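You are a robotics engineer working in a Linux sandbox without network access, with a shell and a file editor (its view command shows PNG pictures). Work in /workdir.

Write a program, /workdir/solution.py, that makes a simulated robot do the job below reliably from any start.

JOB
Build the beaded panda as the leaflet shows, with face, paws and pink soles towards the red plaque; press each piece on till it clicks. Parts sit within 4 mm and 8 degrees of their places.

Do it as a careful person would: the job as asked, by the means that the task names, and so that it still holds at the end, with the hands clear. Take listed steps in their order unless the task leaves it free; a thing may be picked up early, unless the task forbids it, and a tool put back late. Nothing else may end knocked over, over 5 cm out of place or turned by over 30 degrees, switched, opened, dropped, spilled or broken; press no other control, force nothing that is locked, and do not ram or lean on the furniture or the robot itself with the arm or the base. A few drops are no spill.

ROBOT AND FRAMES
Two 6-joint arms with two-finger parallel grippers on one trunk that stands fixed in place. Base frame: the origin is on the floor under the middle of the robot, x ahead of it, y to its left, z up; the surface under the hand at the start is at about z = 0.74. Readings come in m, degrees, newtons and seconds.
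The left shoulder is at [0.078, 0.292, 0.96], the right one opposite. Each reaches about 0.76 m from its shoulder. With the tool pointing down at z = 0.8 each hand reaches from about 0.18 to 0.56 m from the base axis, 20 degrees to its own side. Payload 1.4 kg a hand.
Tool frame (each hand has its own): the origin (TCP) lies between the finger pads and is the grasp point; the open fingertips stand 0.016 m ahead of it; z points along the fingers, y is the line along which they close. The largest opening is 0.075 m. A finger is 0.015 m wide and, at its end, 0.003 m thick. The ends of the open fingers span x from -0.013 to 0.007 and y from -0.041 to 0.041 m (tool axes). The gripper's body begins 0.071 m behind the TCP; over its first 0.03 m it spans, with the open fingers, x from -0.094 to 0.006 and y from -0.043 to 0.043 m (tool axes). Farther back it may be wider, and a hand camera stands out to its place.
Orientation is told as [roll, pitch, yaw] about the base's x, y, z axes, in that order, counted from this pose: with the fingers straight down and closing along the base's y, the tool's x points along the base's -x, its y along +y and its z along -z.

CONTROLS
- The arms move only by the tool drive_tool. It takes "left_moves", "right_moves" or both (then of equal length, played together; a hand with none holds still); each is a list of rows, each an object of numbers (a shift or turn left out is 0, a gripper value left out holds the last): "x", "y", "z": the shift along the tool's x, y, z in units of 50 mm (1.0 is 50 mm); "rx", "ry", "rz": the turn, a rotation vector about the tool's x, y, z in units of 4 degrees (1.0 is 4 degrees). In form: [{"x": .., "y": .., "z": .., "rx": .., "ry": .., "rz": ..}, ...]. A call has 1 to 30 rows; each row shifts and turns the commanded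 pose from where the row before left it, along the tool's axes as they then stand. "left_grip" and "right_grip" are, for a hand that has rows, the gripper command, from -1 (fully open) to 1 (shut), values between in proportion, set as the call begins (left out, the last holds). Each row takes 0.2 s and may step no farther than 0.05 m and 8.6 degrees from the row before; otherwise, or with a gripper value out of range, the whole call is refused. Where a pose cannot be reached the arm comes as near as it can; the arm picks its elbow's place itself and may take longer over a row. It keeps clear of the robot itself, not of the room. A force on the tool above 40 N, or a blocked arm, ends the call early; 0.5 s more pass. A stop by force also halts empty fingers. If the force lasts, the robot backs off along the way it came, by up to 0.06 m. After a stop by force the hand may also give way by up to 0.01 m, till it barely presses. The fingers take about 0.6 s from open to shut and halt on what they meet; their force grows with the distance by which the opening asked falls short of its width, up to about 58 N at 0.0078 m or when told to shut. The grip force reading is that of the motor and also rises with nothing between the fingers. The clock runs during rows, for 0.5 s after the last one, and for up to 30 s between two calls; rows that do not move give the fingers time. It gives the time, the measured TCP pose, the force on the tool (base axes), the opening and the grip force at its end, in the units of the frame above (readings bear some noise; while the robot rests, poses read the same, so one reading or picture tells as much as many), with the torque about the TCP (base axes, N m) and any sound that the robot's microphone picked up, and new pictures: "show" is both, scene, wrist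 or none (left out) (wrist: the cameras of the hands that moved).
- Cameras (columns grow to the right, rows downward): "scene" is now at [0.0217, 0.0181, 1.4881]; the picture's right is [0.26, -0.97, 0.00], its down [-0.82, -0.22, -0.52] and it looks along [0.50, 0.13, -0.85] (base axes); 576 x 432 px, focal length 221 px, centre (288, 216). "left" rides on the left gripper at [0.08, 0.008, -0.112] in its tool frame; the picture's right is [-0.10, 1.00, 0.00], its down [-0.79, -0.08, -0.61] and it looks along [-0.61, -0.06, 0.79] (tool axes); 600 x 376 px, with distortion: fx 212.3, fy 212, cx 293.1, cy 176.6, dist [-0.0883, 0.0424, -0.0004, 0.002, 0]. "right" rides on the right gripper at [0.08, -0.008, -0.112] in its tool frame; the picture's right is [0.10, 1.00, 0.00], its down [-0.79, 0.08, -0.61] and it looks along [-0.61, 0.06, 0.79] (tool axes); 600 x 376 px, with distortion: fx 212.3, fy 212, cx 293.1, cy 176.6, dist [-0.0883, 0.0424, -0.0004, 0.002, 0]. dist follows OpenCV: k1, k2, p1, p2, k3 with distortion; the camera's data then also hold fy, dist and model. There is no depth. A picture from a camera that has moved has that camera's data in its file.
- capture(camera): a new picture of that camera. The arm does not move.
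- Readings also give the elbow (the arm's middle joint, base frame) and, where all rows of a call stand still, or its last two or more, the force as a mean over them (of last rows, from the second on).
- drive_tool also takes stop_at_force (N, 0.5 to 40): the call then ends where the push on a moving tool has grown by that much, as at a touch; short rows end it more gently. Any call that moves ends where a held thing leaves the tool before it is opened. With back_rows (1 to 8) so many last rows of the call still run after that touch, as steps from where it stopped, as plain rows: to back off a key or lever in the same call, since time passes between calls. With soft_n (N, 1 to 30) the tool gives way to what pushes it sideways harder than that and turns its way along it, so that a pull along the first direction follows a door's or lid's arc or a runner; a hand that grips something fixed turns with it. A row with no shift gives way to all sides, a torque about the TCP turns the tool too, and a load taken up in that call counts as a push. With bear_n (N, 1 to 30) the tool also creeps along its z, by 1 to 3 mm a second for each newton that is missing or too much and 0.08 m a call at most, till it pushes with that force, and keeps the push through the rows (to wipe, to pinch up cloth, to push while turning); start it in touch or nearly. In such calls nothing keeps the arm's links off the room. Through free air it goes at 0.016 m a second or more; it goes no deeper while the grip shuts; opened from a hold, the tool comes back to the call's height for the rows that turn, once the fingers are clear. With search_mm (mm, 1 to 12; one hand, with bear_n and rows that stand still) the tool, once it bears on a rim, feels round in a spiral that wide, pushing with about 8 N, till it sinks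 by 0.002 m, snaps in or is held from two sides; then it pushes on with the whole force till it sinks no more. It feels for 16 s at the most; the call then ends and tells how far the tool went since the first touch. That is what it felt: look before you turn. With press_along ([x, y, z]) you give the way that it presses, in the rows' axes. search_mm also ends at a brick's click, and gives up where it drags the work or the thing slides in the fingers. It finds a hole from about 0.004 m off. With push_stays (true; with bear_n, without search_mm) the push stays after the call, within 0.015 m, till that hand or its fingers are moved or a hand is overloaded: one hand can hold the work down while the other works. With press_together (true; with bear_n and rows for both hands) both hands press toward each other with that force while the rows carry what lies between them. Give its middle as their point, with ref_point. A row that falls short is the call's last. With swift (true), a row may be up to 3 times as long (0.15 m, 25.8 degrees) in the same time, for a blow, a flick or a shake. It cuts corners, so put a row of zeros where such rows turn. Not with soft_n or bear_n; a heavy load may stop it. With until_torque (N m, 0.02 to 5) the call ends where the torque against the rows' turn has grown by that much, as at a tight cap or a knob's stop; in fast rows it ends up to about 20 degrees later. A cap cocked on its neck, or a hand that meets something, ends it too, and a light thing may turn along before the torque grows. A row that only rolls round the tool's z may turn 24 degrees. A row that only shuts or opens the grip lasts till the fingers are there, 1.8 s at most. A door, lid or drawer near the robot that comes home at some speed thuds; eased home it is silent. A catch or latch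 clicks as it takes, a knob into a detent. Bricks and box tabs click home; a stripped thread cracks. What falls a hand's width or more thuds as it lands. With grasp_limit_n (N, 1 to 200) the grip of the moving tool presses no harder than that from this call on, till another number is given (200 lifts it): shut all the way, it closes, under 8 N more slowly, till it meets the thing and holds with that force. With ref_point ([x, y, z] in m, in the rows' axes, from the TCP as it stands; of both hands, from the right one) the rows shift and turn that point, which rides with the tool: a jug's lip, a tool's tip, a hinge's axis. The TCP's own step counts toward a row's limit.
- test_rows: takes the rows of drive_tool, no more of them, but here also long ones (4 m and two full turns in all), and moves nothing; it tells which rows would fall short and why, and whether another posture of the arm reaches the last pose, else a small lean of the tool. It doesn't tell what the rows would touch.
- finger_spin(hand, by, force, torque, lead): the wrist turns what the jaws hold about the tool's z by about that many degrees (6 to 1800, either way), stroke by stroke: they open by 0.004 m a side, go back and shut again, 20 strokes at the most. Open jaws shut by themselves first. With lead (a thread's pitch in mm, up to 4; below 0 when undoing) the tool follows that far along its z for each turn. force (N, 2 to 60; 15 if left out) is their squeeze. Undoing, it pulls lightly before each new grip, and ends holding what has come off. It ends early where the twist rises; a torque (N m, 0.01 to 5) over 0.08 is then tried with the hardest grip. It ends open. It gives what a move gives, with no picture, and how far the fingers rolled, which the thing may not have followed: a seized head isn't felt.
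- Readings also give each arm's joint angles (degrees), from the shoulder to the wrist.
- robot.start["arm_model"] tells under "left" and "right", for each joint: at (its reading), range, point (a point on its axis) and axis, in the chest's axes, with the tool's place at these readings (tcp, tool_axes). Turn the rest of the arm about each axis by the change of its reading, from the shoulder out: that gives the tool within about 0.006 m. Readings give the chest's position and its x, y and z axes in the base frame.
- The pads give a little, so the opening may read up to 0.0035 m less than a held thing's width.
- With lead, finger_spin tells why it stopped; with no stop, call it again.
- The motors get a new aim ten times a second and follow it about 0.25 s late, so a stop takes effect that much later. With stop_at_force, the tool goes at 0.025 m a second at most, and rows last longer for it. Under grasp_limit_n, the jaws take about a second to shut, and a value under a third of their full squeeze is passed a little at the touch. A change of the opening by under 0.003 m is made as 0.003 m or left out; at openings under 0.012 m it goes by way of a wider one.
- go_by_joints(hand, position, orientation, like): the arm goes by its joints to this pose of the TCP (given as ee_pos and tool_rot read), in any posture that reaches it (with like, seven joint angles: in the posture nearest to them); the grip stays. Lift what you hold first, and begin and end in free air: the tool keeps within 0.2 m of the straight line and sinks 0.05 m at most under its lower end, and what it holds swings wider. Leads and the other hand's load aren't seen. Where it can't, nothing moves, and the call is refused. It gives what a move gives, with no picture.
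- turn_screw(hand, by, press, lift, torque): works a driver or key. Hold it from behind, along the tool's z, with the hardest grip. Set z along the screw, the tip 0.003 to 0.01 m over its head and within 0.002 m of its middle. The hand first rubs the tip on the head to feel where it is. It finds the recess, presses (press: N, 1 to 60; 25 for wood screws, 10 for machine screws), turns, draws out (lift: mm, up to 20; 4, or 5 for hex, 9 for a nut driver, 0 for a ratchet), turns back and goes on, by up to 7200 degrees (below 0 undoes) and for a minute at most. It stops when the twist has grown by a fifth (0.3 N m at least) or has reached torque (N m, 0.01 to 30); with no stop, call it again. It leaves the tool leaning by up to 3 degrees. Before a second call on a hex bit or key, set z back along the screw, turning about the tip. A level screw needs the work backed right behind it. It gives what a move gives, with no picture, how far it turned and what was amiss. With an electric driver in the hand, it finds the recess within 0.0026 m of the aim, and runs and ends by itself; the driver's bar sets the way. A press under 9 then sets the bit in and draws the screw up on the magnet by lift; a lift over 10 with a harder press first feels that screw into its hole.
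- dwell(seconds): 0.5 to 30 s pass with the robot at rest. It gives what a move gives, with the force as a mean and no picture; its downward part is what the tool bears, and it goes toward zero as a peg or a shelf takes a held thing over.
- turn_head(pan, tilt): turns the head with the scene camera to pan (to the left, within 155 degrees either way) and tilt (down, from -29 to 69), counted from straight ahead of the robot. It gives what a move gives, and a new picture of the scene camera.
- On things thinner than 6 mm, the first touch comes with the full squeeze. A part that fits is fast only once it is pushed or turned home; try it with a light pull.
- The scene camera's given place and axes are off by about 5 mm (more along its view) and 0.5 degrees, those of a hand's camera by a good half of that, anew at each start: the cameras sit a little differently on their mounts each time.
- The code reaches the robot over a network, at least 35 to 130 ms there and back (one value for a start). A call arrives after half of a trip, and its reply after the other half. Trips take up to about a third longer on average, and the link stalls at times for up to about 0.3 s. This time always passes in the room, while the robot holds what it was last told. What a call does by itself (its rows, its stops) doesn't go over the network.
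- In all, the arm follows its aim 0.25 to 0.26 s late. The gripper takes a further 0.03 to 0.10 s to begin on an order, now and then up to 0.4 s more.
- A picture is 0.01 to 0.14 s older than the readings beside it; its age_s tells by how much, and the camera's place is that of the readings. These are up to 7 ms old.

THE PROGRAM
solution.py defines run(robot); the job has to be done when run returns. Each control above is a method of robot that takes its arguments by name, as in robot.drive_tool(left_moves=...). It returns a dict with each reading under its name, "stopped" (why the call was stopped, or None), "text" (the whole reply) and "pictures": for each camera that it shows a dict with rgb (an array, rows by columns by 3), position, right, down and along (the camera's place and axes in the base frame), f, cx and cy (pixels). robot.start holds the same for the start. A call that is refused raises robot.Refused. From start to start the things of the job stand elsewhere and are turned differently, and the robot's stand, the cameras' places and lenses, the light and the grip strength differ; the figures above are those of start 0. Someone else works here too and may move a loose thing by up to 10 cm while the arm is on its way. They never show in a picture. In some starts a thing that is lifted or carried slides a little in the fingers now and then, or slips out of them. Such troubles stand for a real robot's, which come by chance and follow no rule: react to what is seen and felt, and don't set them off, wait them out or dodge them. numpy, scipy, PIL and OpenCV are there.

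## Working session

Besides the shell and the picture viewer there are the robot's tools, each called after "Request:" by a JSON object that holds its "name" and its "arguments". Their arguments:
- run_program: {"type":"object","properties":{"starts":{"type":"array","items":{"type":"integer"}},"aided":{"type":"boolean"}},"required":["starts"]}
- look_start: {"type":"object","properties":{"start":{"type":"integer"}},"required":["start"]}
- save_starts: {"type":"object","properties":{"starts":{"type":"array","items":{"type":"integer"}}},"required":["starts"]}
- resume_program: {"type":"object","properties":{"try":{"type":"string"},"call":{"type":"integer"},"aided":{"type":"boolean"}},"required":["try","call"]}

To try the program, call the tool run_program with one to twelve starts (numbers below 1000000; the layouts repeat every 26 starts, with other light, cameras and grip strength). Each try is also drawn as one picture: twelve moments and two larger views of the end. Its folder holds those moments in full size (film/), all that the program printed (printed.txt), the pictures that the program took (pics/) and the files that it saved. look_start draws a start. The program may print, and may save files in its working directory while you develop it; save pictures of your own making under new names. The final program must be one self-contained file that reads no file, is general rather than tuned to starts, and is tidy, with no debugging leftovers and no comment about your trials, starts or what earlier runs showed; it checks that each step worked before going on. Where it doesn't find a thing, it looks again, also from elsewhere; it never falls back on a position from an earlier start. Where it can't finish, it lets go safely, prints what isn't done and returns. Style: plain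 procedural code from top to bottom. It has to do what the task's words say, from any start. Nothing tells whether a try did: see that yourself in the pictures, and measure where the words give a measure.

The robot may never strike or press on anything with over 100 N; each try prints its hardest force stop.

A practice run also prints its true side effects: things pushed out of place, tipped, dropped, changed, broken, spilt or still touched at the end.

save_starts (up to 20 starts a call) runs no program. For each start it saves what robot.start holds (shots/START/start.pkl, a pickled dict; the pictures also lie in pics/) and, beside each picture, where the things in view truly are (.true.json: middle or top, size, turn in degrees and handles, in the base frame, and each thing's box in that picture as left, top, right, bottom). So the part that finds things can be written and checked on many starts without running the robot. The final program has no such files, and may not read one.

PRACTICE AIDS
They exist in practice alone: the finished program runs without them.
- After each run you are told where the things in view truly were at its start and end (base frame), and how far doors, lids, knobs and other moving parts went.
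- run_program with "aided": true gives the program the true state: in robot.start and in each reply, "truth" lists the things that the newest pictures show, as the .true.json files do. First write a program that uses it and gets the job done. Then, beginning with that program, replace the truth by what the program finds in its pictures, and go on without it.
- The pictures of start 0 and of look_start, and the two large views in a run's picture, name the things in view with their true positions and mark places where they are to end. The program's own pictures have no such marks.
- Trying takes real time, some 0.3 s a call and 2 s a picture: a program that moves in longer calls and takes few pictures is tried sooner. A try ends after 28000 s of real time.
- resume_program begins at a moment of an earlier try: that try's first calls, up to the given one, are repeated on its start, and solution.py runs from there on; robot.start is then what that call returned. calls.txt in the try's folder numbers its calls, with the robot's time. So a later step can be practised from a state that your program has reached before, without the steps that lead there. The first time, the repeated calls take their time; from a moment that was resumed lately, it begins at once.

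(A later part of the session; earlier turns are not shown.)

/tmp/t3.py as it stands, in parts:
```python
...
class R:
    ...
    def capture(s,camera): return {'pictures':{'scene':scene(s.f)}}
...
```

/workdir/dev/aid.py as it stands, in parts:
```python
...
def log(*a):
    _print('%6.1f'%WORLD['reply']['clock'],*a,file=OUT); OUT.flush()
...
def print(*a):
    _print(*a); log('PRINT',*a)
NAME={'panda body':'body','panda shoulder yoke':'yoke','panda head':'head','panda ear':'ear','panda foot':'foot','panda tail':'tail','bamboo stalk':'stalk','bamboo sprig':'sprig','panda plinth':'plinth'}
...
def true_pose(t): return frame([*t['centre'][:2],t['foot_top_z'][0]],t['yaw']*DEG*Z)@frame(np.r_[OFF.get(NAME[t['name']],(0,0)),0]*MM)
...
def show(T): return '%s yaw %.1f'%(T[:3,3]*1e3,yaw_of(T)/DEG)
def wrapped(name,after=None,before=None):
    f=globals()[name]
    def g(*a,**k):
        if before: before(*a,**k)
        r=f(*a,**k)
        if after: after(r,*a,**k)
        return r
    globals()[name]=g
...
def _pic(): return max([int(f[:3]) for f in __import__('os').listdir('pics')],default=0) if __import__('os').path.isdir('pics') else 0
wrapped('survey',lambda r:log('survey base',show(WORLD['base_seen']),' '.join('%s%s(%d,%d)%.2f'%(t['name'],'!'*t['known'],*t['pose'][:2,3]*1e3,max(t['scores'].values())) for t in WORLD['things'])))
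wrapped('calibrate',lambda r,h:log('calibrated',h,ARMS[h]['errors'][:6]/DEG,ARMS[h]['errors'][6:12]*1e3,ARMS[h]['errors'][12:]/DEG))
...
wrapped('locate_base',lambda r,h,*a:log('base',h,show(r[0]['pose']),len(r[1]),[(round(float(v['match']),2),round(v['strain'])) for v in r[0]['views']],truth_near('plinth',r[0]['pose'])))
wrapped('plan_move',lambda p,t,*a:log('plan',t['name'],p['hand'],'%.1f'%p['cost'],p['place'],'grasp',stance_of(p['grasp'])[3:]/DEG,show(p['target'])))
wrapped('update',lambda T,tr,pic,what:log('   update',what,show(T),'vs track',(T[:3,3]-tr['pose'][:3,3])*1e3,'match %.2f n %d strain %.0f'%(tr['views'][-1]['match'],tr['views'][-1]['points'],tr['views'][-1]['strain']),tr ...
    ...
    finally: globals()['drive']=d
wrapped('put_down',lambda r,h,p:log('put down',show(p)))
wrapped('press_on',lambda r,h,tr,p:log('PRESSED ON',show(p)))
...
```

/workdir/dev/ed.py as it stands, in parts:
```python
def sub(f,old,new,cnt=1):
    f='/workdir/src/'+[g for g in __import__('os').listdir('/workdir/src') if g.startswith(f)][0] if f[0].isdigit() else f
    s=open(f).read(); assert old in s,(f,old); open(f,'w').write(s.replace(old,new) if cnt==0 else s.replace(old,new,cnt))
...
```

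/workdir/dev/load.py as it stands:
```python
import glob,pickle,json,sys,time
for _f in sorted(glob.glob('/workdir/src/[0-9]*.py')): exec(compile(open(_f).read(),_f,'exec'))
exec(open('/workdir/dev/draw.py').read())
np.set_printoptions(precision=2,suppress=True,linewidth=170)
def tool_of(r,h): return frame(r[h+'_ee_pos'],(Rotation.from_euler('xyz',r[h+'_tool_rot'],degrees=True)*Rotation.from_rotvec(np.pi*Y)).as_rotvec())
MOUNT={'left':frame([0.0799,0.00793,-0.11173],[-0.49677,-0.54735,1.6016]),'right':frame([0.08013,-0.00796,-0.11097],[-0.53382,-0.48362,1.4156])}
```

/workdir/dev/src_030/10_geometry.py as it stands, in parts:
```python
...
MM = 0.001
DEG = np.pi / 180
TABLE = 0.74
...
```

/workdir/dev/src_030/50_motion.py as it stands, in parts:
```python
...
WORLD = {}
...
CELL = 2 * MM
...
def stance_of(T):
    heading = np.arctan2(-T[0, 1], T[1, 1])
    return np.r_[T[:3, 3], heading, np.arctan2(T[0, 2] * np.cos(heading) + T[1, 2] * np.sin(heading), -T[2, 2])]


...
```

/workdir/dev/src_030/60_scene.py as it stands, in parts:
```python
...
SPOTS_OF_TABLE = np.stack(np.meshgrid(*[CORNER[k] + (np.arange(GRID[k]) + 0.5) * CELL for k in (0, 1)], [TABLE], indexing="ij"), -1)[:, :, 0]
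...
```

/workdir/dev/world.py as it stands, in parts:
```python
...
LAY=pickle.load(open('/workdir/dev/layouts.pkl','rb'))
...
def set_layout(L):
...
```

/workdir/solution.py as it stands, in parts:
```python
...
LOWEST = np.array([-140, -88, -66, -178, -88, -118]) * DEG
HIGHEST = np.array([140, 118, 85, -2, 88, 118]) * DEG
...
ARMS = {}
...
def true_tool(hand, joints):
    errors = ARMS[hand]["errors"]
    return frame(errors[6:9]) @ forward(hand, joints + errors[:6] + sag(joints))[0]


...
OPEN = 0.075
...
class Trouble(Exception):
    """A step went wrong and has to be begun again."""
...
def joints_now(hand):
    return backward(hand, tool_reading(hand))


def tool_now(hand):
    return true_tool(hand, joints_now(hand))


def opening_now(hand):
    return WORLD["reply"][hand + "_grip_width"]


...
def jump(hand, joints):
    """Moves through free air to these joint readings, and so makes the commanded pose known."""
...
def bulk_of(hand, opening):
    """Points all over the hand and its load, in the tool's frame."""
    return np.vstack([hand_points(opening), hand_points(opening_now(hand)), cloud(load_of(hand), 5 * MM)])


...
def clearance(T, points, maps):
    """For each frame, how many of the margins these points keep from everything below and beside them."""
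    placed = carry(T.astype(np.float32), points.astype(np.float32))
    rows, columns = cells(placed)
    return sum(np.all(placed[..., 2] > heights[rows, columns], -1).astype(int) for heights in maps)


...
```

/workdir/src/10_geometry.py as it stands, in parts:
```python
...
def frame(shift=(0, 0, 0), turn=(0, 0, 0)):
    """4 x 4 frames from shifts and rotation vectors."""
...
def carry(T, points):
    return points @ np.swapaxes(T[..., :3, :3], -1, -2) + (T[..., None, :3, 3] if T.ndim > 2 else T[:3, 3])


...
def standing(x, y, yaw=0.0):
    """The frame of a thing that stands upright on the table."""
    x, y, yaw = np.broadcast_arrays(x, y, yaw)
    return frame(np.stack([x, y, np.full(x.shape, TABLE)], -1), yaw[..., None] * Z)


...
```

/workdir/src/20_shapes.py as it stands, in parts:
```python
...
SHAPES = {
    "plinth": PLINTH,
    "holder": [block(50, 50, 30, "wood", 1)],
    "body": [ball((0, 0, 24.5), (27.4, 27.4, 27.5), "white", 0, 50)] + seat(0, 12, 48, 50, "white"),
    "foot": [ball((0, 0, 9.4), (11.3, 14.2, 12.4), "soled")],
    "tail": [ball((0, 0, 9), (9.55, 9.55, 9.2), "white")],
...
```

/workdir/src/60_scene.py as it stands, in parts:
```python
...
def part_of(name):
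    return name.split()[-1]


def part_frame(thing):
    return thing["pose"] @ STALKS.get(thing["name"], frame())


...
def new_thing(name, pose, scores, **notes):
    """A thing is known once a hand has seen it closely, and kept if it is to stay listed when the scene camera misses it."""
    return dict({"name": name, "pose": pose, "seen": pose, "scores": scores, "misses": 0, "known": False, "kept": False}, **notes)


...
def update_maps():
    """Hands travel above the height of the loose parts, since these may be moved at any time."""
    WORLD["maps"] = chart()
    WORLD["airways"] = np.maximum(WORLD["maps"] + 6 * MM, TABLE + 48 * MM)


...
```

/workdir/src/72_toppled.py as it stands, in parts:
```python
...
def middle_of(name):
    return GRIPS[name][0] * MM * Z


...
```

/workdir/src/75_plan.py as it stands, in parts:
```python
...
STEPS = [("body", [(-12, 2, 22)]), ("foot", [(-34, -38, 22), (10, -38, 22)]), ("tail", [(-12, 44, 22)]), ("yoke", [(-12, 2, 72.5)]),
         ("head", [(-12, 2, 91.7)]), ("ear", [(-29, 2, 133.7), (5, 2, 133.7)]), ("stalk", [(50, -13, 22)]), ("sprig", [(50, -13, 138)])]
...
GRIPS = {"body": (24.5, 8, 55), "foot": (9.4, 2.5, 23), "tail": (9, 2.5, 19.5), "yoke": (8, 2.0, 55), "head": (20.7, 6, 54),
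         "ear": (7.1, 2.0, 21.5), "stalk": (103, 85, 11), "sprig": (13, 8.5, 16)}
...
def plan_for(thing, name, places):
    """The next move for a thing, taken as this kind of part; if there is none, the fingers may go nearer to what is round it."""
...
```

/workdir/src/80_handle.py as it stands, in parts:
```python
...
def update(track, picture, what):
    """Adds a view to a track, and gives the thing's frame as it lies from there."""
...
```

```bash
cd /workdir; cat src/80_handle.py src/90_main.py
```

```text
# ---------------------------------------------------------------- handling the parts

def height_over(hand, T):
    return tool_now(hand)[2, 3] - T[2, 3]


def hover_over(hand, T, opening=None):
    """Travels to the lowest clear place straight over a tool frame."""
    poses = raised(T, np.arange(30, 160, 4)[:, None] * MM)
    kept = clearance(raised(poses, -8 * MM), bulk_of(hand, opening or opening_now(hand)), WORLD["airways"])
    travel(hand, poses[np.argmax(np.minimum(kept, 3))], opening)


def sink(hand, T, height, step=12 * MM):
    """Lets the hand down gently, straight over a tool frame, to this height. Tells whether it got there."""
    start, lagging = height_over(hand, T), 0
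    for level in np.linspace(start, height, int(max(start - height, 0) / step) + 2)[1:]:
        ease(hand, raised(T, level))
        lagging = lagging + 1 if height_over(hand, T) > level + 1 * MM + step / 3 else 0
        if lagging > 1:
            return False
    return True


def settle(hand, T):
    """Corrects the hand's place till it is at a true tool frame."""
    for _ in range(4):
        if np.linalg.norm(between(tool_now(hand), T)[:3]) < 0.6 * MM:
            break
        ease(hand, T)


def rise(hand, height):
    T = tool_now(hand)
    ARMS[hand].update(lag=np.zeros(6), goal=None)
    drive(hand, list(joints_for(hand, raised(T, np.linspace(0, height, 4)[1:, None]))), 8 * MM)


def grip(hand, opening):
    drive(hand, [], opening=opening)


def update(track, picture, what):
    """Adds a view to a track, and gives the thing's frame as it lies from there."""
    view = observe(track, picture)
    if view["match"] < 0.35:
        raise Trouble("the " + what + " has been moved")
    track["views"].append(view)
    solve(track)
    return anchored(track, view)


def fit_load(hand, picture, sizes):
    """Fits the held part, which may have moved by about so many mm and degrees: ahead, aside and up from where it is gripped."""
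    held = ARMS[hand]["held"]
    part = tool_now(hand) @ mount(hand) @ held["frame"]
    pads = np.linalg.inv(part) @ frame(carry(part, middle_of(held["name"])), stance_of(tool_now(hand))[3] * Z)
    spread = adjoint(pads) @ np.diag(np.square(sizes * np.repeat([MM, DEG], 3))) @ adjoint(pads).T
    if held["name"] not in SYMMETRY or held["name"] == "stalk":
        spread[5] = spread[:, 5] = 0
    hiding = moved(np.linalg.inv(mount(hand)), gripper(picture["opening"]))
    return fit_view(picture, SHAPES[held["name"]], held["frame"], spread + np.eye(6) * 1e-9, hiding, SPOTS.get(held["name"], PLAIN))


def grain(picture):
    """The fine detail of a picture, evened out for light and shade."""
    light = np.log(picture["rgb"].astype(np.float32).mean(-1) + 12)
    fine = cv2.GaussianBlur(light, (0, 0), 0.8) - cv2.GaussianBlur(light, (0, 0), 3)
    return fine / np.sqrt(cv2.GaussianBlur(fine * fine, (0, 0), 5) + 0.03 ** 2)


def same_beads(held, picture):
    """Whether the held part's beads lie where they lay in the last picture of it."""
    before = held["picture"]
    mask = stencil(before["hidden"].shape, [pixels(before, piece) for piece, _ in moved(held["frame"], SHAPES[held["name"]])])
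    mask = (cv2.dilate(mask, disc(2)) > cv2.dilate(before["hidden"].astype(np.uint8), disc(2))).astype(np.float32)
    x, y, width, height = cv2.boundingRect(mask.astype(np.uint8))
    mask, old, new = mask[y:y + height, x:x + width], grain(before)[y:y + height, x:x + width], np.pad(grain(picture), 8)[y:y + height + 16, x:x + width + 16]
    alike = cv2.matchTemplate(new, old * mask, cv2.TM_CCORR) / np.sqrt(cv2.matchTemplate(new * new, mask, cv2.TM_CCORR) * np.sum(old * old * mask))
    return alike[7:10, 7:10].max() > max(0.38, alike.max() - 0.1)


def check_load(hand, picture):
    """Makes sure that the held part has not slid in the fingers; if it has, finds how it sits now."""
    held = ARMS[hand]["held"]
    if abs(picture["opening"] - held["opening"]) > 4 * MM:
        raise Trouble("the " + held["name"] + " has slipped from the fingers")
    if not same_beads(held, picture):
        start, views = held["frame"], []
        for drop in np.arange(-8, 17, 4) * MM:
            held["frame"] = start @ frame(-drop * Z)
            views.append(fit_load(hand, picture, np.array([1.5, 0.5, 2, 1, 4, 2])))
            views[-1]["match"] -= 10 * abs(drop)
        held["frame"] = max(views, key=lambda view: view["match"])["frame"]
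        marks = np.array([0 * Z, middle_of(held["name"])])
        if np.abs(pixels(picture, carry(start, marks)) - pixels(picture, carry(held["frame"], marks))).max() > 3:
            held["picture"] = picture
            raise Trouble("the " + held["name"] + " has slid in the fingers")
    held["picture"] = picture


def pick_up(hand, thing, track, grasp):
    """Grips a located part, lifts it, and finds how it sits in the hand."""
    name, part = part_of(thing["name"]), part_frame(dict(thing, pose=track["pose"]))
    core, whole = (np.ptp(np.vstack([piece for piece, _ in pieces]) @ grasp[:3, 1]) for pieces in (SHAPES[name][:1], SHAPES[name]))
    opening = min(max(core, GRIPS[name][2] * MM) + 14 * MM, OPEN)
    hover_over(hand, part @ grasp, opening)
    for height in (16 * MM, 0):
        part = part_frame(dict(thing, pose=update(track, snapshot(hand), name)))
        if not sink(hand, part @ grasp, height):
            raise Trouble("the fingers met something on the way to the " + name)
    settle(hand, part @ grasp)
    grip(hand, 0)
    if not core - 5 * MM < opening_now(hand) < whole + 3 * MM:
        release(hand, opening)
        thing["misses"] += 1
        raise Trouble("the fingers did not close on the " + name)
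    picture = snapshot(hand)
    sits = np.linalg.inv(tool_now(hand)) @ part
    sits[1, 3] -= carry(sits, middle_of(name))[1]
    held = ARMS[hand]["held"] = {"name": name, "frame": np.linalg.inv(mount(hand)) @ sits, "opening": opening_now(hand), "picture": picture}
    rise(hand, 45 * MM)
    WORLD["things"] = [other for other in WORLD["things"] if other is not thing] + [dict(thing, name="holder", kept=True)] * (thing["name"] == "stalk")
    update_maps()
    picture = snapshot(hand)
    held["frame"] = fit_load(hand, picture, np.array([1.5, 0.7, 0.8, 1, 1, 4]))["frame"]
    check_load(hand, picture)


def holding_at(hand, T):
    """The tool's frame at which the held part has this frame."""
    return T @ np.linalg.inv(mount(hand) @ ARMS[hand]["held"]["frame"])


def release(hand, opening):
    """Takes the load off the fingers and opens them."""
    for _ in range(3):
        try:
            drive(hand, [joints_now(hand)], 15 * MM)
            return grip(hand, opening)
        except Trouble as trouble:
            print(trouble)


def let_go(hand):
    release(hand, min(opening_now(hand) + 10 * MM, OPEN))
    ARMS[hand]["held"] = None
    rise(hand, 30 * MM)


def put_down(hand, pose):
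    """Sets the held part on the table."""
    name, T = ARMS[hand]["held"]["name"], holding_at(hand, pose)
    hover_over(hand, T)
    if sink(hand, T, 8 * MM):
        sink(hand, T, -14 * MM, 3 * MM)
    let_go(hand)
    if name == "stalk":
        WORLD["fallen"].add(name)
        name = "standing stalk"
    if name not in STALKS or pose[2, 2] > 0.9:
        seen = standing(*carry(pose, middle_of(part_of(name)))[:2], yaw_of(pose))
        WORLD["things"].append(new_thing(name, pose, {name: 1}, seen=seen, known=True, kept=True))
    update_maps()


def pushing(hand, joints, point, force):
    """The command that makes the soft joints push straight down at a point with this force."""
    return joints - force * (adjoint(frame(-point)) @ forward(hand, joints)[1])[2] / STIFFNESS


def press(hand, point):
    """Presses down harder and harder till there is a click; the soft joints are eased off after each push."""
    joints = joints_now(hand)
    give = np.linalg.norm(between(tool_reading(hand), forward(hand, pushing(hand, joints, point, 1))[0])[:3])
    eased = 0
    for force in (5, 12, 18, 23, 28, 33):
        if WORLD["clicked"]:
            break
        forces = np.r_[np.arange(eased + 4, force, 4), [force] * 3]
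        eased = min(force, 60 * MM / give)
        try:
            drive(hand, [pushing(hand, joints, point, each) for each in np.r_[forces, np.arange(force - 8, eased, -8), eased]], 22 * MM)
        except NoWay:
            eased = 0
    ARMS[hand].update(lag=np.zeros(6), goal=None)


def press_on(hand, track, target):
    """Brings the held part to its place on the tracked plinth, feels its way onto the peg and presses it home."""
    name = ARMS[hand]["held"]["name"]
    mouth = (12 if name == "stalk" else 8) * MM
    # A part that comes to rest lower than this has taken the peg.
    seated = ((8.2 if name == "head" else 5.5) + 1.5 * WORLD["refusals"]) * MM
    hover_over(hand, holding_at(hand, track["pose"] @ target))
    WORLD["clicked"] = False
    for height in (mouth + 10 * MM, mouth + 4 * MM):
        picture = snapshot(hand)
        check_load(hand, picture)
        place = update(track, picture, "plinth") @ target
        sink(hand, holding_at(hand, place), height, 8 * MM)
    heading = stance_of(tool_now(hand))[3]
    for ahead, aside in [(0, 0), (2.5, 0), (-2.5, 0), (0, 2.5), (0, -2.5), (4.5, 2), (-4.5, -2), (4.5, -2), (-4.5, 2)]:
        T = frame(carry(frame(turn=heading * Z), np.array([ahead, aside, 0]) * MM)) @ holding_at(hand, place)
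        settle(hand, raised(T, mouth + 3 * MM))
        sink(hand, T, -2 * MM, 2 * MM)
        level = height_over(hand, T)
        if level < seated:
            press(hand, place[:3, 3])
            seated = level - 1 * MM
        if WORLD["clicked"]:
            return
        drive(hand, [joints_now(hand)], 15 * MM)
        ease(hand, raised(T, mouth + 4 * MM))
        picture = snapshot(hand)
        check_load(hand, picture)
        place = update(track, picture, "plinth") @ target
    WORLD["refusals"] += 1
    raise Trouble("the " + name + " does not go on")


def slide_base(hand, grasp, way):
    """Takes the plinth by the body and slides it along a way."""
    track = locate_base(hand, 2, 20 * MM, spread_of(3, 1, 0.2, 2))[0]
    hover_over(hand, track["pose"] @ grasp, OPEN)
    base = update(track, snapshot(hand), "plinth")
    if not sink(hand, base @ grasp, 0):
        raise Trouble("the fingers met something on the way to the body")
    settle(hand, base @ grasp)
    grip(hand, 0)
    try:
        drive(hand, list(joints_for(hand, raised(base @ way @ grasp, 3 * MM))), 8 * MM)
        ease(hand, base @ way[-1] @ grasp)
    finally:
        WORLD.update(base=upright(tool_now(hand) @ np.linalg.inv(grasp)), base_known=False)
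        release(hand, OPEN)
        update_maps()


# ---------------------------------------------------------------- the job
# WORLD["steps"] lists what is still to be built, each step with its open places.

def usable_hands():
    """A hand that can't be calibrated is left out, as long as the other one can."""
    return [hand for hand in HANDS if ARMS[hand]["failures"] < 3] or HANDS


def nearest_hand(pose):
    return min(usable_hands(), key=lambda hand: np.linalg.norm(pose[:3, 3] - SHOULDER[hand]))


def ready(hand):
    """Tells whether a hand is calibrated; if it is not, that is done instead."""
    WORLD["hand"] = hand
    if ARMS[hand]["calibrated"]:
        return True
    calibrate(hand)
    return False


def resting_place(hand):
    """Where, and turned how, the held part is easily put down; chance has a say, so that it shows another side."""
    poses = np.array([[standing(*spot[:2], turn) for turn in HEADINGS] for spot in free_spots(WORLD["maps"], 45 * MM, 12)]).reshape(-1, 4, 4)
    held = ARMS[hand]["held"]
    for sits in (held["frame"], np.linalg.inv(grasps(held["name"])[0, 3] @ mount(hand))):
        held["frame"] = sits
        costs = effort(hand, raised(holding_at(hand, poses), 8 * MM), opening_now(hand) + 10 * MM, WORLD["maps"], 2)
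        if np.isfinite(costs).any():
            return poses[np.argmin(costs + RANDOM.uniform(0, 1, len(costs)))]
        WORLD["fallen"].add(held["name"])
    raise Trouble("no room to put a part down")


def clear_hands():
    """Parks both hands and looks at the table; a part that a hand still holds is then put down."""
    for hand in HANDS:
        held = ARMS[hand]["held"]
        if held and (abs(opening_now(hand) - held["opening"]) > 4 * MM or WORLD["refusals"] > 1):
            WORLD["fallen"].add(held["name"])
        if held and opening_now(hand) < 1 * MM:
            ARMS[hand]["held"], WORLD["lost"] = None, upright(tool_now(hand))[:3, 3]
        park(hand)
    survey()
    for hand in HANDS:
        if ARMS[hand]["held"]:
            put_down(hand, resting_place(hand))
            park(hand)


def fasten(hand, track, place, target):
    """Presses the held part on, and ticks its place off once it has clicked."""
    name, places = WORLD["steps"][0]
    WORLD["clicked"] = False
    try:
        press_on(hand, track, target)
    finally:
        if WORLD["clicked"]:
            rest = [other for other in places if other != place]
            WORLD.update(steps=[(name, rest)] * bool(rest) + WORLD["steps"][1:], built=WORLD["built"] + moved(target, SHAPES[name]),
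                         refusals=0, moves=0, troubles=0, searches=0)
            update_maps()
            let_go(hand)


def search(name):
    """Looks with a hand's camera for a part that the scene camera doesn't show: where one fell, at the plinth, all over the table."""
    aims = [WORLD[key] for key in ("lost",) if key in WORLD] + [WORLD["base"][:3, 3]]
    aims += [np.array([x, y, TABLE]) for x, y in ((0.3, 0.15), (0.55, 0.3), (0.55, -0.2), (0.3, -0.2), (0.3, 0.45))]
    aim = aims[WORLD["searches"] % len(aims)]
    hand, pictures = nearest_hand(frame(aim)), []
    if not ready(hand):
        return
    WORLD["searches"] += 1
    WORLD["fallen"].add(name)
    rivals = [thing for thing in WORLD["things"] if thing["known"] and thing["name"] == RIVALS.get(name)]
    for thing in rivals * (len(rivals) > len(dict(WORLD["steps"]).get(RIVALS.get(name), []))):
        thing["known"] = False
    for _ in range(3):
        pictures.append(look_round(hand, aim, 0.22, pictures))
        if spy(pictures[-1], name):
            break


def add_part(name, places):
    """Takes a part one move nearer to one of these places."""
    thing = max(WORLD["things"], key=lambda thing: merit(thing, name), default=None)
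    if thing is None or merit(thing, name) < (0.1 if WORLD["searches"] else 0.3):
        return search(name)
    plan = plan_for(thing, thing["name"] if thing["name"] in STALKS else name, places)
    hand = plan["hand"] if plan else nearest_hand(thing["pose"])
    if not ready(hand):
        return
    if name in WORLD["fallen"] and name != "stalk":
        track = locate_fallen(hand, thing)
    if not toppled(thing):
        base = locate_base(hand, 2, 20 * MM, spread_of(3, 1, 0.2, 2))[0]
    if not toppled(thing) or name == "stalk":
        track = locate_part(hand, thing)
    if part_of(thing["name"]) != name:
        return
    plan = plan_for(thing, thing["name"], places)
    if plan is None:
        thing["misses"] += 1
        raise Trouble("no way to move the " + name)
    if plan["hand"] != hand:
        return
    pick_up(hand, thing, track, plan["grasp"])
    if plan["place"] is None:
        put_down(hand, plan["target"])
    else:
        fasten(hand, base, plan["place"], plan["target"])


def next_move():
    """Does the next thing that the job needs: finds the plinth, slides it to where the hands get at it, or moves a part."""
    name, places = WORLD["steps"][0]
    if not WORLD["base_known"]:
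        hand = nearest_hand(WORLD["base"])
        if ready(hand):
            locate_base(hand, 2, 25 * MM, spread_of(5, 1, 0.2, 4))
        return
    shift = plan_shift(WORLD["steps"][:3]) if name in ("foot", "tail") else None
    if shift is None:
        add_part(name, places)
    elif ready(shift["hand"]):
        slide_base(shift["hand"], shift["grasp"], shift["way"])


def begin(robot):
    WORLD.update(robot=robot, reply=robot.start, clicked=False, things=[], built=PLINTH, base_seen=None, steps=STEPS, hand=HANDS[0],
                 fallen=set(), refusals=0, moves=0, troubles=0, searches=0, airways=relief(np.zeros((0, 3)), TABLE + 0.15))
    for hand in HANDS:
        ARMS[hand] = dict(first_errors(hand), mount=np.linalg.inv(tool_reading(hand)) @ camera_of(robot.start["pictures"][hand]),
                          held=None, calibrated=False, failures=0)
        jump(hand, joints_for(hand, parked(hand)))
    robot.turn_head(pan=10, tilt=57)


def run(robot):
    begin(robot)
    while WORLD["steps"] and WORLD["moves"] < 30:
        WORLD["moves"] += 1
        try:
            clear_hands()
            next_move()
        except (Trouble, robot.Refused) as trouble:
            print(trouble)
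            WORLD["troubles"] += 1
            if WORLD["troubles"] % 5 == 0:
                ARMS[WORLD["hand"]]["calibrated"] = False
    for _ in range(4):
        try:
            clear_hands()
            break
        except (Trouble, robot.Refused) as trouble:
            print(trouble)
    print("Not done: " + ", ".join(name for name, _ in WORLD["steps"]) if WORLD["steps"] else "The panda is built.")
```

```bash
cd /workdir; cat dev/ed.py dev/shots.py dev/world.py dev/e5.py; cat /tmp/t3.py; ls runs | tail -15
```

```text
def sub(f,old,new,cnt=1):
    f='/workdir/src/'+[g for g in __import__('os').listdir('/workdir/src') if g.startswith(f)][0] if f[0].isdigit() else f
    s=open(f).read(); assert old in s,(f,old); open(f,'w').write(s.replace(old,new) if cnt==0 else s.replace(old,new,cnt))
def cut(f,a,b,new):
    f='/workdir/src/'+[g for g in __import__('os').listdir('/workdir/src') if g.startswith(f)][0] if f[0].isdigit() else f
    s=open(f).read(); i=s.index(a); j=s.index(b,i) if b else len(s); open(f,'w').write(s[:i]+new+s[j:])
exec(open('/workdir/dev/load.py').read())
NAME={'panda body':'body','panda shoulder yoke':'yoke','panda head':'head','panda ear':'ear','panda foot':'foot','panda tail':'tail','bamboo stalk':'stalk','bamboo sprig':'sprig','panda plinth':'plinth'}
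def shots(run):
    out=[]
    with open('/workdir/runs/%s/shots.pkl'%run,'rb') as f:
        while True:
            try: out.append(pickle.load(f))
            except EOFError: break
    return out
def pic(S,t=None):
    s=S if t is None else min(S,key=lambda s:abs(s['t']-t))
    P=dict(s,rgb=cv2.imdecode(s['png'],1)[...,::-1].copy(),maps={})
    ARMS[s['hand']]=s['arm']
    P['hidden']=covered(P,moved(np.linalg.inv(mount(s['hand'])),gripper(s['opening'])))
    return P
def overlay(P,shapes,box=None,k=3):
    im=cv2.resize(P['rgb'],None,fx=k,fy=k,interpolation=cv2.INTER_CUBIC)
    for shape,col in shapes:
        pts=outline(P,shape,[])[0]
        for u,v in pixels(P,pts): cv2.circle(im,(int((u+.5)*k),int((v+.5)*k)),1,col,-1)
    if box: im=im[box[1]*k:box[3]*k,box[0]*k:box[2]*k]
    return im
def scenes(run):
    return sorted(glob.glob('/workdir/runs/%s/pics/*scene.png'%run),key=lambda f:int(f.split('/')[-1].split('_')[0]))
def scene(f):
    j=json.load(open(f[:-4]+'.json')); P=dict(j,rgb=cv2.imread(f)[...,::-1].copy())
    return P
def built_upto(n):
    b=list(PLINTH)
    for name,p in [(n_,p) for n_,ps in STEPS for p in ps][:n]: b=b+moved(frame(np.array(p)*MM),SHAPES[name])
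    return b
exec(open('/workdir/dev/load.py').read())
LAY=pickle.load(open('/workdir/dev/layouts.pkl','rb'))
NAME={'panda body':'body','panda shoulder yoke':'yoke','panda head':'head','panda ear':'ear','panda foot':'foot','panda tail':'tail','bamboo stalk':'stalk','bamboo sprig':'sprig','panda plinth':'plinth'}
OFF={'yoke':(0,8.5),'head':(0,2.3),'sprig':(-6.5,0)}
def true_pose(t): return standing(*t['centre'][:2],t['yaw']*DEG)@frame(np.r_[OFF.get(NAME[t['name']],(0,0)),0]*MM)
def set_layout(L):
    for h in HANDS: ARMS[h]=dict(first_errors(h),mount=MOUNT[h],held=None)
    things=[dict(name=NAME[t['name']],pose=true_pose(t),known=True,misses=0) for t in LAY[L] if t['name'] in NAME]
    base=[t for t in things if t['name']=='plinth']
    WORLD.clear(); WORLD.update(things=[t for t in things if t['name']!='plinth'],base=base[0]['pose'],built=list(PLINTH),clutter=np.full(GRID,TABLE),tabletop=(SPOTS_OF_TABLE[...,0]>0.2)&(SPOTS_OF_TABLE[...,0]<0.62))
    for t in LAY[L]:
        if 'leaflet' in t['name']:
            p=carry(np.linalg.inv(standing(*t['centre'][:2],t['yaw']*DEG)),SPOTS_OF_TABLE)
            o=(np.abs(p[...,0])<0.215)&(p[...,1]>-0.1)
            WORLD['clutter']=TABLE+np.minimum(22*MM+2*CELL*ndimage.distance_transform_edt(o),0.28)*o

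import os
START=int(os.getcwd().split('start')[-1])
def tn(name,T):
    c=[t for t in WORLD['reply'].get('truth',[])+WORLD['robot'].capture(camera='scene')['truth'] if NAME.get(t['name'])==name]
    return min(c,key=lambda t:np.hypot(*(np.array(t['centre'][:2])-T[:2,3]))) if c else None
def tumble(name):
    clear_hands(); thing=likeliest(name)
    if thing is None: return
    picks={h:pick_effort(h,name,part_frame(thing),chart(thing))+grasp_cost(name) for h in HANDS}
    hand=min(HANDS,key=lambda h:picks[h].min()+1.5*(not ARMS[h]['calibrated']))
    if not ready(hand): return tumble(name)
    track=locate_part(hand,thing)
    if thing['name']!=name: return log('X wrong kind')
    pose=track['pose']; mid=GRIPS[name][0]*MM*Z
    t=tn(name,pose); bias=carry(pose,mid)-carry(true_pose(t),mid)
    pose=pose@frame(turn=(START%4*45*DEG)*Z)@frame(mid,1*DEG*Y)@frame(-mid)@frame(turn=-(START%4*45*DEG)*Z)
    WORLD['things']=[o for o in WORLD['things'] if o is not thing]
    for goal in ((45,120,180,95,10) if START%2 else (75,150,65,0)):
        WORLD['goal']=goal*DEG; thing=dict(thing,pose=pose)
        _u=usable_hands; globals()['usable_hands']=lambda:[hand]
        plan=plan_righting(thing); globals()['usable_hands']=_u
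        if not np.isfinite(plan['cost']): return log('X no plan',name,goal)
        WORLD['things'].append(thing); update_maps()
        tr=new_track(hand,SHAPES[name],pose,spread_of(3,3,6,6),SPOTS.get(name,PLAIN))
        for v in range(2):
            tr['views'].append(observe(tr,look(tr,0.14))); solve(tr)
        pick_up(hand,thing,tr,plan['grasp'])
        put_down(hand,plan['target']); P=plan['target']; WORLD['things'].pop()
        tilts=[]
        for s in (0.5,4,10):
            WORLD['robot'].dwell(seconds=s); snapshot(hand); t=tn(name,P); tilts.append(t and t['tilt'])
        if t is None: return log('X lost',name)
        c=np.array(t['centre'])+bias; moved_=(c-carry(P,mid))*1e3
        az=np.arctan2(P[1,2],P[0,2]); want=np.arccos(P[2,2])
        log('X',name,'goal',goal,'put at %.0f'%(want/DEG),'rest',tilts,'moved along/across',np.round(carry(frame(turn=-az*Z),moved_)),'leans',stance_of(pose@plan['grasp'])[3:]/DEG,stance_of(P@plan['grasp'])[3:]/DEG)
        side=np.array([-np.sin(az),np.cos(az),0]); R=frame(turn=side*(max(t['tilt'],1)*DEG-want))@frame(turn=Rotation.from_matrix(P[:3,:3]).as_rotvec())
        pts=np.vstack([p for p,_ in SHAPES[name]]); box=(pts.max(0)+pts.min(0))/2
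        pose=frame(c-carry(R,box))@R
        WORLD['things'].append(dict(thing,pose=pose)); update_maps()
        tr=new_track(hand,SHAPES[name],pose,spread_of(6,6,10,10))
        for v in range(5):
            S=look(tr,0.13); tr['views'].append({'joints':S['joints']})
        pickle.dump(dict(name=name,pose=pose,t=WORLD['reply']['clock'],truth=tn(name,pose)),CASES); CASES.flush()
        WORLD['things'].pop()
def run(robot):
    global CASES
    CASES=open('cases.pkl','wb')
    begin(robot)
    names=['body','ear','tail','head','foot','sprig','yoke']
    k=(START//2)%3
    for name in (names[:3],names[3:6],['yoke','ear','tail'])[k]:
        try: tumble(name)
        except Trouble as e:
            log('X trouble',name,e)
        except Exception: log('X',traceback.format_exc())
    clear_hands()
exec(open('dev/shots.py').read())
def setup(n,fallen=()):
    flat=[(n_,[p]) for n_,ps in STEPS for p in ps]
    WORLD.update(steps=flat[n:],built=built_upto(n),fallen=set(fallen),things=[],base_seen=None,hand='left')
class R:
    def __init__(s,f): s.f=f
    def capture(s,camera): return {'pictures':{'scene':scene(s.f)}}
for run,n in ():
    setup(n,['stalk']); WORLD['robot']=R(scenes(run)[-2]); t0=time.time(); survey()
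    print(run,[(t['name'],t['pose'][:2,3].round(3),round(yaw_of(t['pose'])/DEG),round(max(t['scores'].values()),2)) for t in WORLD['things']],time.time()-t0)
S=shots('030_start47')
setup(0,['stalk']); WORLD['clutter']=np.full(GRID,TABLE)
for s in S[2:9]:
    P=pic(s); WORLD['base']=s['base']; WORLD['things']=[]; t0=time.time()
    W=wide_view(P); table=from_above(W,np.maximum(W['maps']['table'],W['hidden']))
    F=find_parts(W,table)
    print('%.0f'%s['t'],P['camera'][:3,3],'truth',[NAME.get(t['name'],'')+'(%d,%d)'%tuple(np.array(t['centre'][:2])*1e3) for t in s['truth']])
    print('    ',['%s(%d,%d)%.2f'%(t['name'],*t['pose'][:2,3]*1e3,max(t['scores'].values())) for t in F],'%.1f s'%(time.time()-t0))
029_start7
029_start8
029_start9
030_start38
030_start39
030_start40
030_start41
030_start42
030_start43
030_start44
030_start45
030_start46
030_start47
030_start48
030_start49
```

```bash
cd /workdir; cat dev/load.py; python - <<'E'
exec(open('dev/ed.py').read())
A='/workdir/dev/aid.py'
sub(A,"if NAME.get(t['name'])==name]\n    if not c: return ''","if NAME.get(t['name'])==part_of(name)]\n    if not c: return ''")
sub(A,"wrapped('plan_move',lambda p,t,*a:log('plan',t['name'],p['hand'],'%.1f'%p['cost'],p['place'],'grasp',stance_of(p['grasp'])[3:]/DEG,show(p['target'])))",
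"""def tilt_of(T): return '%.0f'%(np.arccos(np.clip(T[2,2],-1,1))/DEG)
wrapped('plan_for',lambda p,t,n,*a:log('plan',n,'NONE') if p is None else log('plan',n,p['hand'],'%.1f'%p['cost'],p['place'],'grasp',stance_of(part_frame(dict(t,name=n))@p['grasp'])[3:]/DEG,show(p['target']),'tilt',tilt_of(part_frame(dict(t,name=n))),'->',tilt_of(p['target'])))
def near_centre(T,name):
    c=[t for t in WORLD['reply'].get('truth',[]) if t['name'] in NAME and NAME[t['name']]!='plinth']; m=carry(T,middle_of(part_of(name)))
    if not c: return ''
    t=min(c,key=lambda t:np.linalg.norm(np.array(t['centre'])-m)); return 'TRUE %s off %s tilt %s yaw %s'%(NAME[t['name']],(np.array(t['centre'])-m)*1e3,t['tilt'],t['yaw'])
wrapped('locate_fallen',lambda tr,h,t:log('FALLEN',h,t['name'],show(tr['pose']),'tilt',tilt_of(tr['pose']),[(round(float(v['match']),2),round(v['strain'])) for v in tr['views']],near_centre(tr['pose'],t['name'])))
wrapped('how_it_lies',lambda r,p,n,c:log('   lies',n,'%.1f'%r[0],r[1] is not None and tilt_of(r[1])))
wrapped('spy',lambda r,p,n:log('   spy',n,r,' '.join('%s%s(%d,%d,%d)%.2f'%(t['name'],'!'*t['known'],*t['pose'][:3,3]*1e3,max(t['scores'].values())) for t in WORLD['things'] if t['kept'])))
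wrapped('search',before=lambda n:log('SEARCH',n,WORLD['searches'],[(t['centre'],t['tilt']) for t in WORLD['reply'].get('truth',[]) if NAME.get(t['name'])==n]))""")
sub(A,"log('put down',show(p)))","log('put down',show(p),tilt_of(p)))")
sub(A,"t['name'],'!'*t['known'],*t['pose'][:2,3]*1e3,max","t['name'],'!'*t['known']+'k'*t['kept']+'?'*t['misses'],*t['pose'][:2,3]*1e3,max")
W='/workdir/dev/world.py'
sub(W,"mount=MOUNT[h],held=None)","mount=MOUNT[h],held=None,failures=0)")
sub(W,"things=[dict(name=NAME[t['name']],pose=true_pose(t),known=True,misses=0) for","things=[new_thing(NAME[t['name']],true_pose(t),{NAME[t['name']]:1},known=True) for")
sub(W,"WORLD.update(things=","WORLD.update(hand='left',steps=STEPS,fallen=set(),things=")
E
cat > /tmp/t4.py <<'E'
exec(open('dev/world.py').read())
rng=np.random.default_rng(1)
def rest(name,xy,tilt,az,spin):
    R=frame(turn=az*Z)@frame(turn=tilt*Y)@frame(turn=spin*Z)
    pts=carry(R,np.vstack([p for p,_ in SHAPES[name]])); m=carry(R,middle_of(name))
    return frame([xy[0]-m[0],xy[1]-m[1],TABLE-pts[:,2].min()])@R
for L in list(LAY)[:26:2]:
    set_layout(L); update_maps()
    name=['body','foot','tail','yoke','head','ear','stalk','sprig','stalk'][rng.integers(9)]
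    old=[t for t in WORLD['things'] if t['name']==name][0]
    if name=='stalk': old['name']='holder'
    else: WORLD['things']=[t for t in WORLD['things'] if t is not old]
    update_maps()
    room=ndimage.distance_transform_edt((WORLD['maps'][0] < TABLE + 1 * MM) & WORLD["tabletop"]) * CELL
    c=SPOTS_OF_TABLE[(room>(0.065 if name=='stalk' else GRIPS[name][2]*MM/2+0.005))&(np.abs(SPOTS_OF_TABLE[...,1])<0.4)&(SPOTS_OF_TABLE[...,0]>0.25)]; xy=c[rng.integers(len(c))]
    if name=='stalk': th=new_thing('lying stalk',standing(*xy[:2],rng.uniform(0,6.28)),{})
    else: th=new_thing(name,rest(name,xy,rng.uniform(60,180)*DEG,*rng.uniform(0,6.28,2)),{})
    s='%s %s (%.2f %.2f) %.0f'%(L,name,*xy[:2],np.arccos(part_frame(th)[2,2])/DEG); t0=time.time()
    for k in range(7):
        WORLD['things'].append(th); p=plan_for(th,th['name'],dict(STEPS)[name]); WORLD['things'].pop()
        if p is None: s+=' NONE'; break
        s+=' | %s %.0f lean %.0f->%.0f tilt %.0f'%(p['hand'][0],p['cost'],stance_of(part_frame(th)@p['grasp'])[4]/DEG,stance_of(p['target']@p['grasp'])[4]/DEG,np.arccos(p['target'][2,2])/DEG)
        if p['place'] is not None: s+=' placed'; break
        if name=='stalk': th=new_thing('standing stalk',p['target'],{}) if p['target'][2,2]>0.9 else new_thing('lying stalk',p['target']@np.linalg.inv(STALKS['lying stalk']),{})
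        else: th=new_thing(name,p['target'],{})
    print(s,'%.0fs'%(time.time()-t0),flush=True)
E
OMP_NUM_THREADS=1 python /tmp/t4.py
```

```text
import glob,pickle,json,sys,time
for _f in sorted(glob.glob('/workdir/src/[0-9]*.py')): exec(compile(open(_f).read(),_f,'exec'))
exec(open('/workdir/dev/draw.py').read())
np.set_printoptions(precision=2,suppress=True,linewidth=170)
def tool_of(r,h): return frame(r[h+'_ee_pos'],(Rotation.from_euler('xyz',r[h+'_tool_rot'],degrees=True)*Rotation.from_rotvec(np.pi*Y)).as_rotvec())
MOUNT={'left':frame([0.0799,0.00793,-0.11173],[-0.49677,-0.54735,1.6016]),'right':frame([0.08013,-0.00796,-0.11097],[-0.53382,-0.48362,1.4156])}
0 head (0.39 -0.35) 174 | r 33 lean -40->45 tilt 89 | l 1 lean 45->-44 tilt 0 | l 1 lean 10->10 tilt 0 placed 1s
2 tail (0.35 0.16) 111 | r 10 lean 45->-40 tilt 26 | r 1 lean -15->11 tilt 0 | l 0 lean 20->20 tilt 0 placed 1s
4 ear (0.42 -0.38) 63 | r 2 lean -30->33 tilt 0 | l 0 lean 20->20 tilt 0 placed 0s
6 sprig (0.35 0.09) 155 | l 24 lean 45->-40 tilt 70 | l 0 lean -25->45 tilt 0 | l 1 lean 30->30 tilt 0 placed 1s
8 stalk (0.29 0.05) 90 | l 0 lean -35->55 tilt 0 | l 0 lean 10->10 tilt 0 placed 0s
10 stalk (0.30 -0.05) 90 | r 7 lean -25->65 tilt 0 | l 0 lean 20->20 tilt 0 placed 0s
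12 body (0.47 -0.17) 94 | r 4 lean 45->-40 tilt 9 | l 1 lean 37->30 tilt nan placed 0s
14 stalk (0.55 -0.39) 90 | r 1 lean 35->-55 tilt 0 | r 1 lean 20->20 tilt 0 placed 0s
16 tail (0.43 0.18) 93 | l 8 lean 45->-40 tilt 17 | l 0 lean -3->10 tilt 0 placed 0s
18 yoke (0.40 -0.09) 74 | r 1 lean 40->-34 tilt 0 | l 4 lean 10->10 tilt 0 | l 0 lean 20->20 tilt 0 placed 1s
20 yoke (0.44 -0.27) 170 | r 38 lean 45->-40 tilt 105 | r 8 lean 45->-40 tilt 20 | r 12 lean -1->-10 tilt 0 | l 0 lean 10->10 tilt 0 placed 1s
22 sprig (0.42 -0.16) 67 | r 2 lean 40->-27 tilt 0 | l 0 lean 10->10 tilt 0 placed 0s
24 foot (0.44 -0.04) 91 | r 19 lean 5->-40 tilt 46 | l 0 lean 20->-26 tilt 0 | l 1 lean 10->10 tilt 0 placed 1s/tmp/t4.py:22: RuntimeWarning: invalid value encountered in arccos
  s+=' | %s %.0f lean %.0f->%.0f tilt %.0f'%(p['hand'][0],p['cost'],stance_of(part_frame(th)@p['grasp'])[4]/DEG,stance_of(p['target']@p['grasp'])[4]/DEG,np.arccos(p['target'][2,2])/DEG)
```

```bash
cd /workdir; cat > dev/e7.py <<'E'

import os
START=int(os.getcwd().split('start')[-1])
_S=dict(STEPS)
KIND={0:(['stalk','sprig'],['stalk','sprig']),1:(['body','foot','tail'],['foot','foot','tail']),2:(['body','yoke','head'],['body','yoke','head']),3:(['stalk','sprig'],['stalk','stalk','sprig']),
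      4:(['body','foot','tail'],['body','foot','tail']),5:(['body','yoke','head','ear'],['head','ear','ear'])}[START%6]
FIRST=STEPS[0]
ORDER=[(n,_S[n]) for n in KIND[0]]; DROPS=list(KIND[1]); RNG=np.random.default_rng(START)
LIMIT=1500
_begin=begin
def begin(robot):
    _begin(robot); WORLD['steps']=ORDER
_drive=drive
def drive(hand,path,step=25*MM,opening=None):
    H=ARMS[hand]['held']
    if H and step==16*MM and H['name'] in DROPS and WORLD.get('pressing') and len(path)>3:
        DROPS.remove(H['name']); k=max(int(len(path)*RNG.uniform(0.15,1.0)),1)
        twist=np.r_[0,0,0,RNG.uniform(-25,10),RNG.uniform(-25,25),0]*DEG*(H['name']!='stalk')
        J=np.clip(path[k-1]+twist,LOWEST+3*DEG,HIGHEST-3*DEG); T=true_tool(hand,J)
        if clearance(T[None],bulk_of(hand,opening_now(hand)),WORLD['maps'])[0]<3: J=path[k-1]
        _drive(hand,path[:k]+[J],step)
        _drive(hand,[path[min(k,len(path)-1)]],step,min(opening_now(hand)+12*MM,OPEN)); _drive(hand,[],opening=0)
        WORLD['robot'].dwell(seconds=2)
        tr=WORLD['robot'].capture(camera='scene')['truth']+WORLD['robot'].capture(camera=hand)['truth']
        log('DROPPED',H['name'],'at',tool_now(hand)[:3,3]*1e3,'base',show(WORLD['base']),{(tuple(t['centre']),t['tilt']) for t in tr if NAME.get(t['name'])==H['name']})
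        jump(hand,joints_now(hand)); raise Trouble('the held thing left the tool')
    return _drive(hand,path,step,opening)
_fasten=fasten
def fasten(*a):
    WORLD['pressing']=True
    try: _fasten(*a)
    finally: WORLD['pressing']=False
_next=next_move
def next_move():
    if WORLD['reply']['clock']>LIMIT: WORLD['moves']=99; return log('TIME')
    _next()
def verdict(robot): log('RESULT',WORLD['steps'],DROPS)
E
cat src/*.py dev/aid.py dev/e7.py > solution.py; cd /tmp && mkdir -p x_start3 && cd x_start3 && python -c "import sys; sys.path.insert(0,'/workdir'); import solution; print(solution.ORDER)"
```

```text
[('stalk', [(50, -13, 22)]), ('sprig', [(50, -13, 138)])]
```

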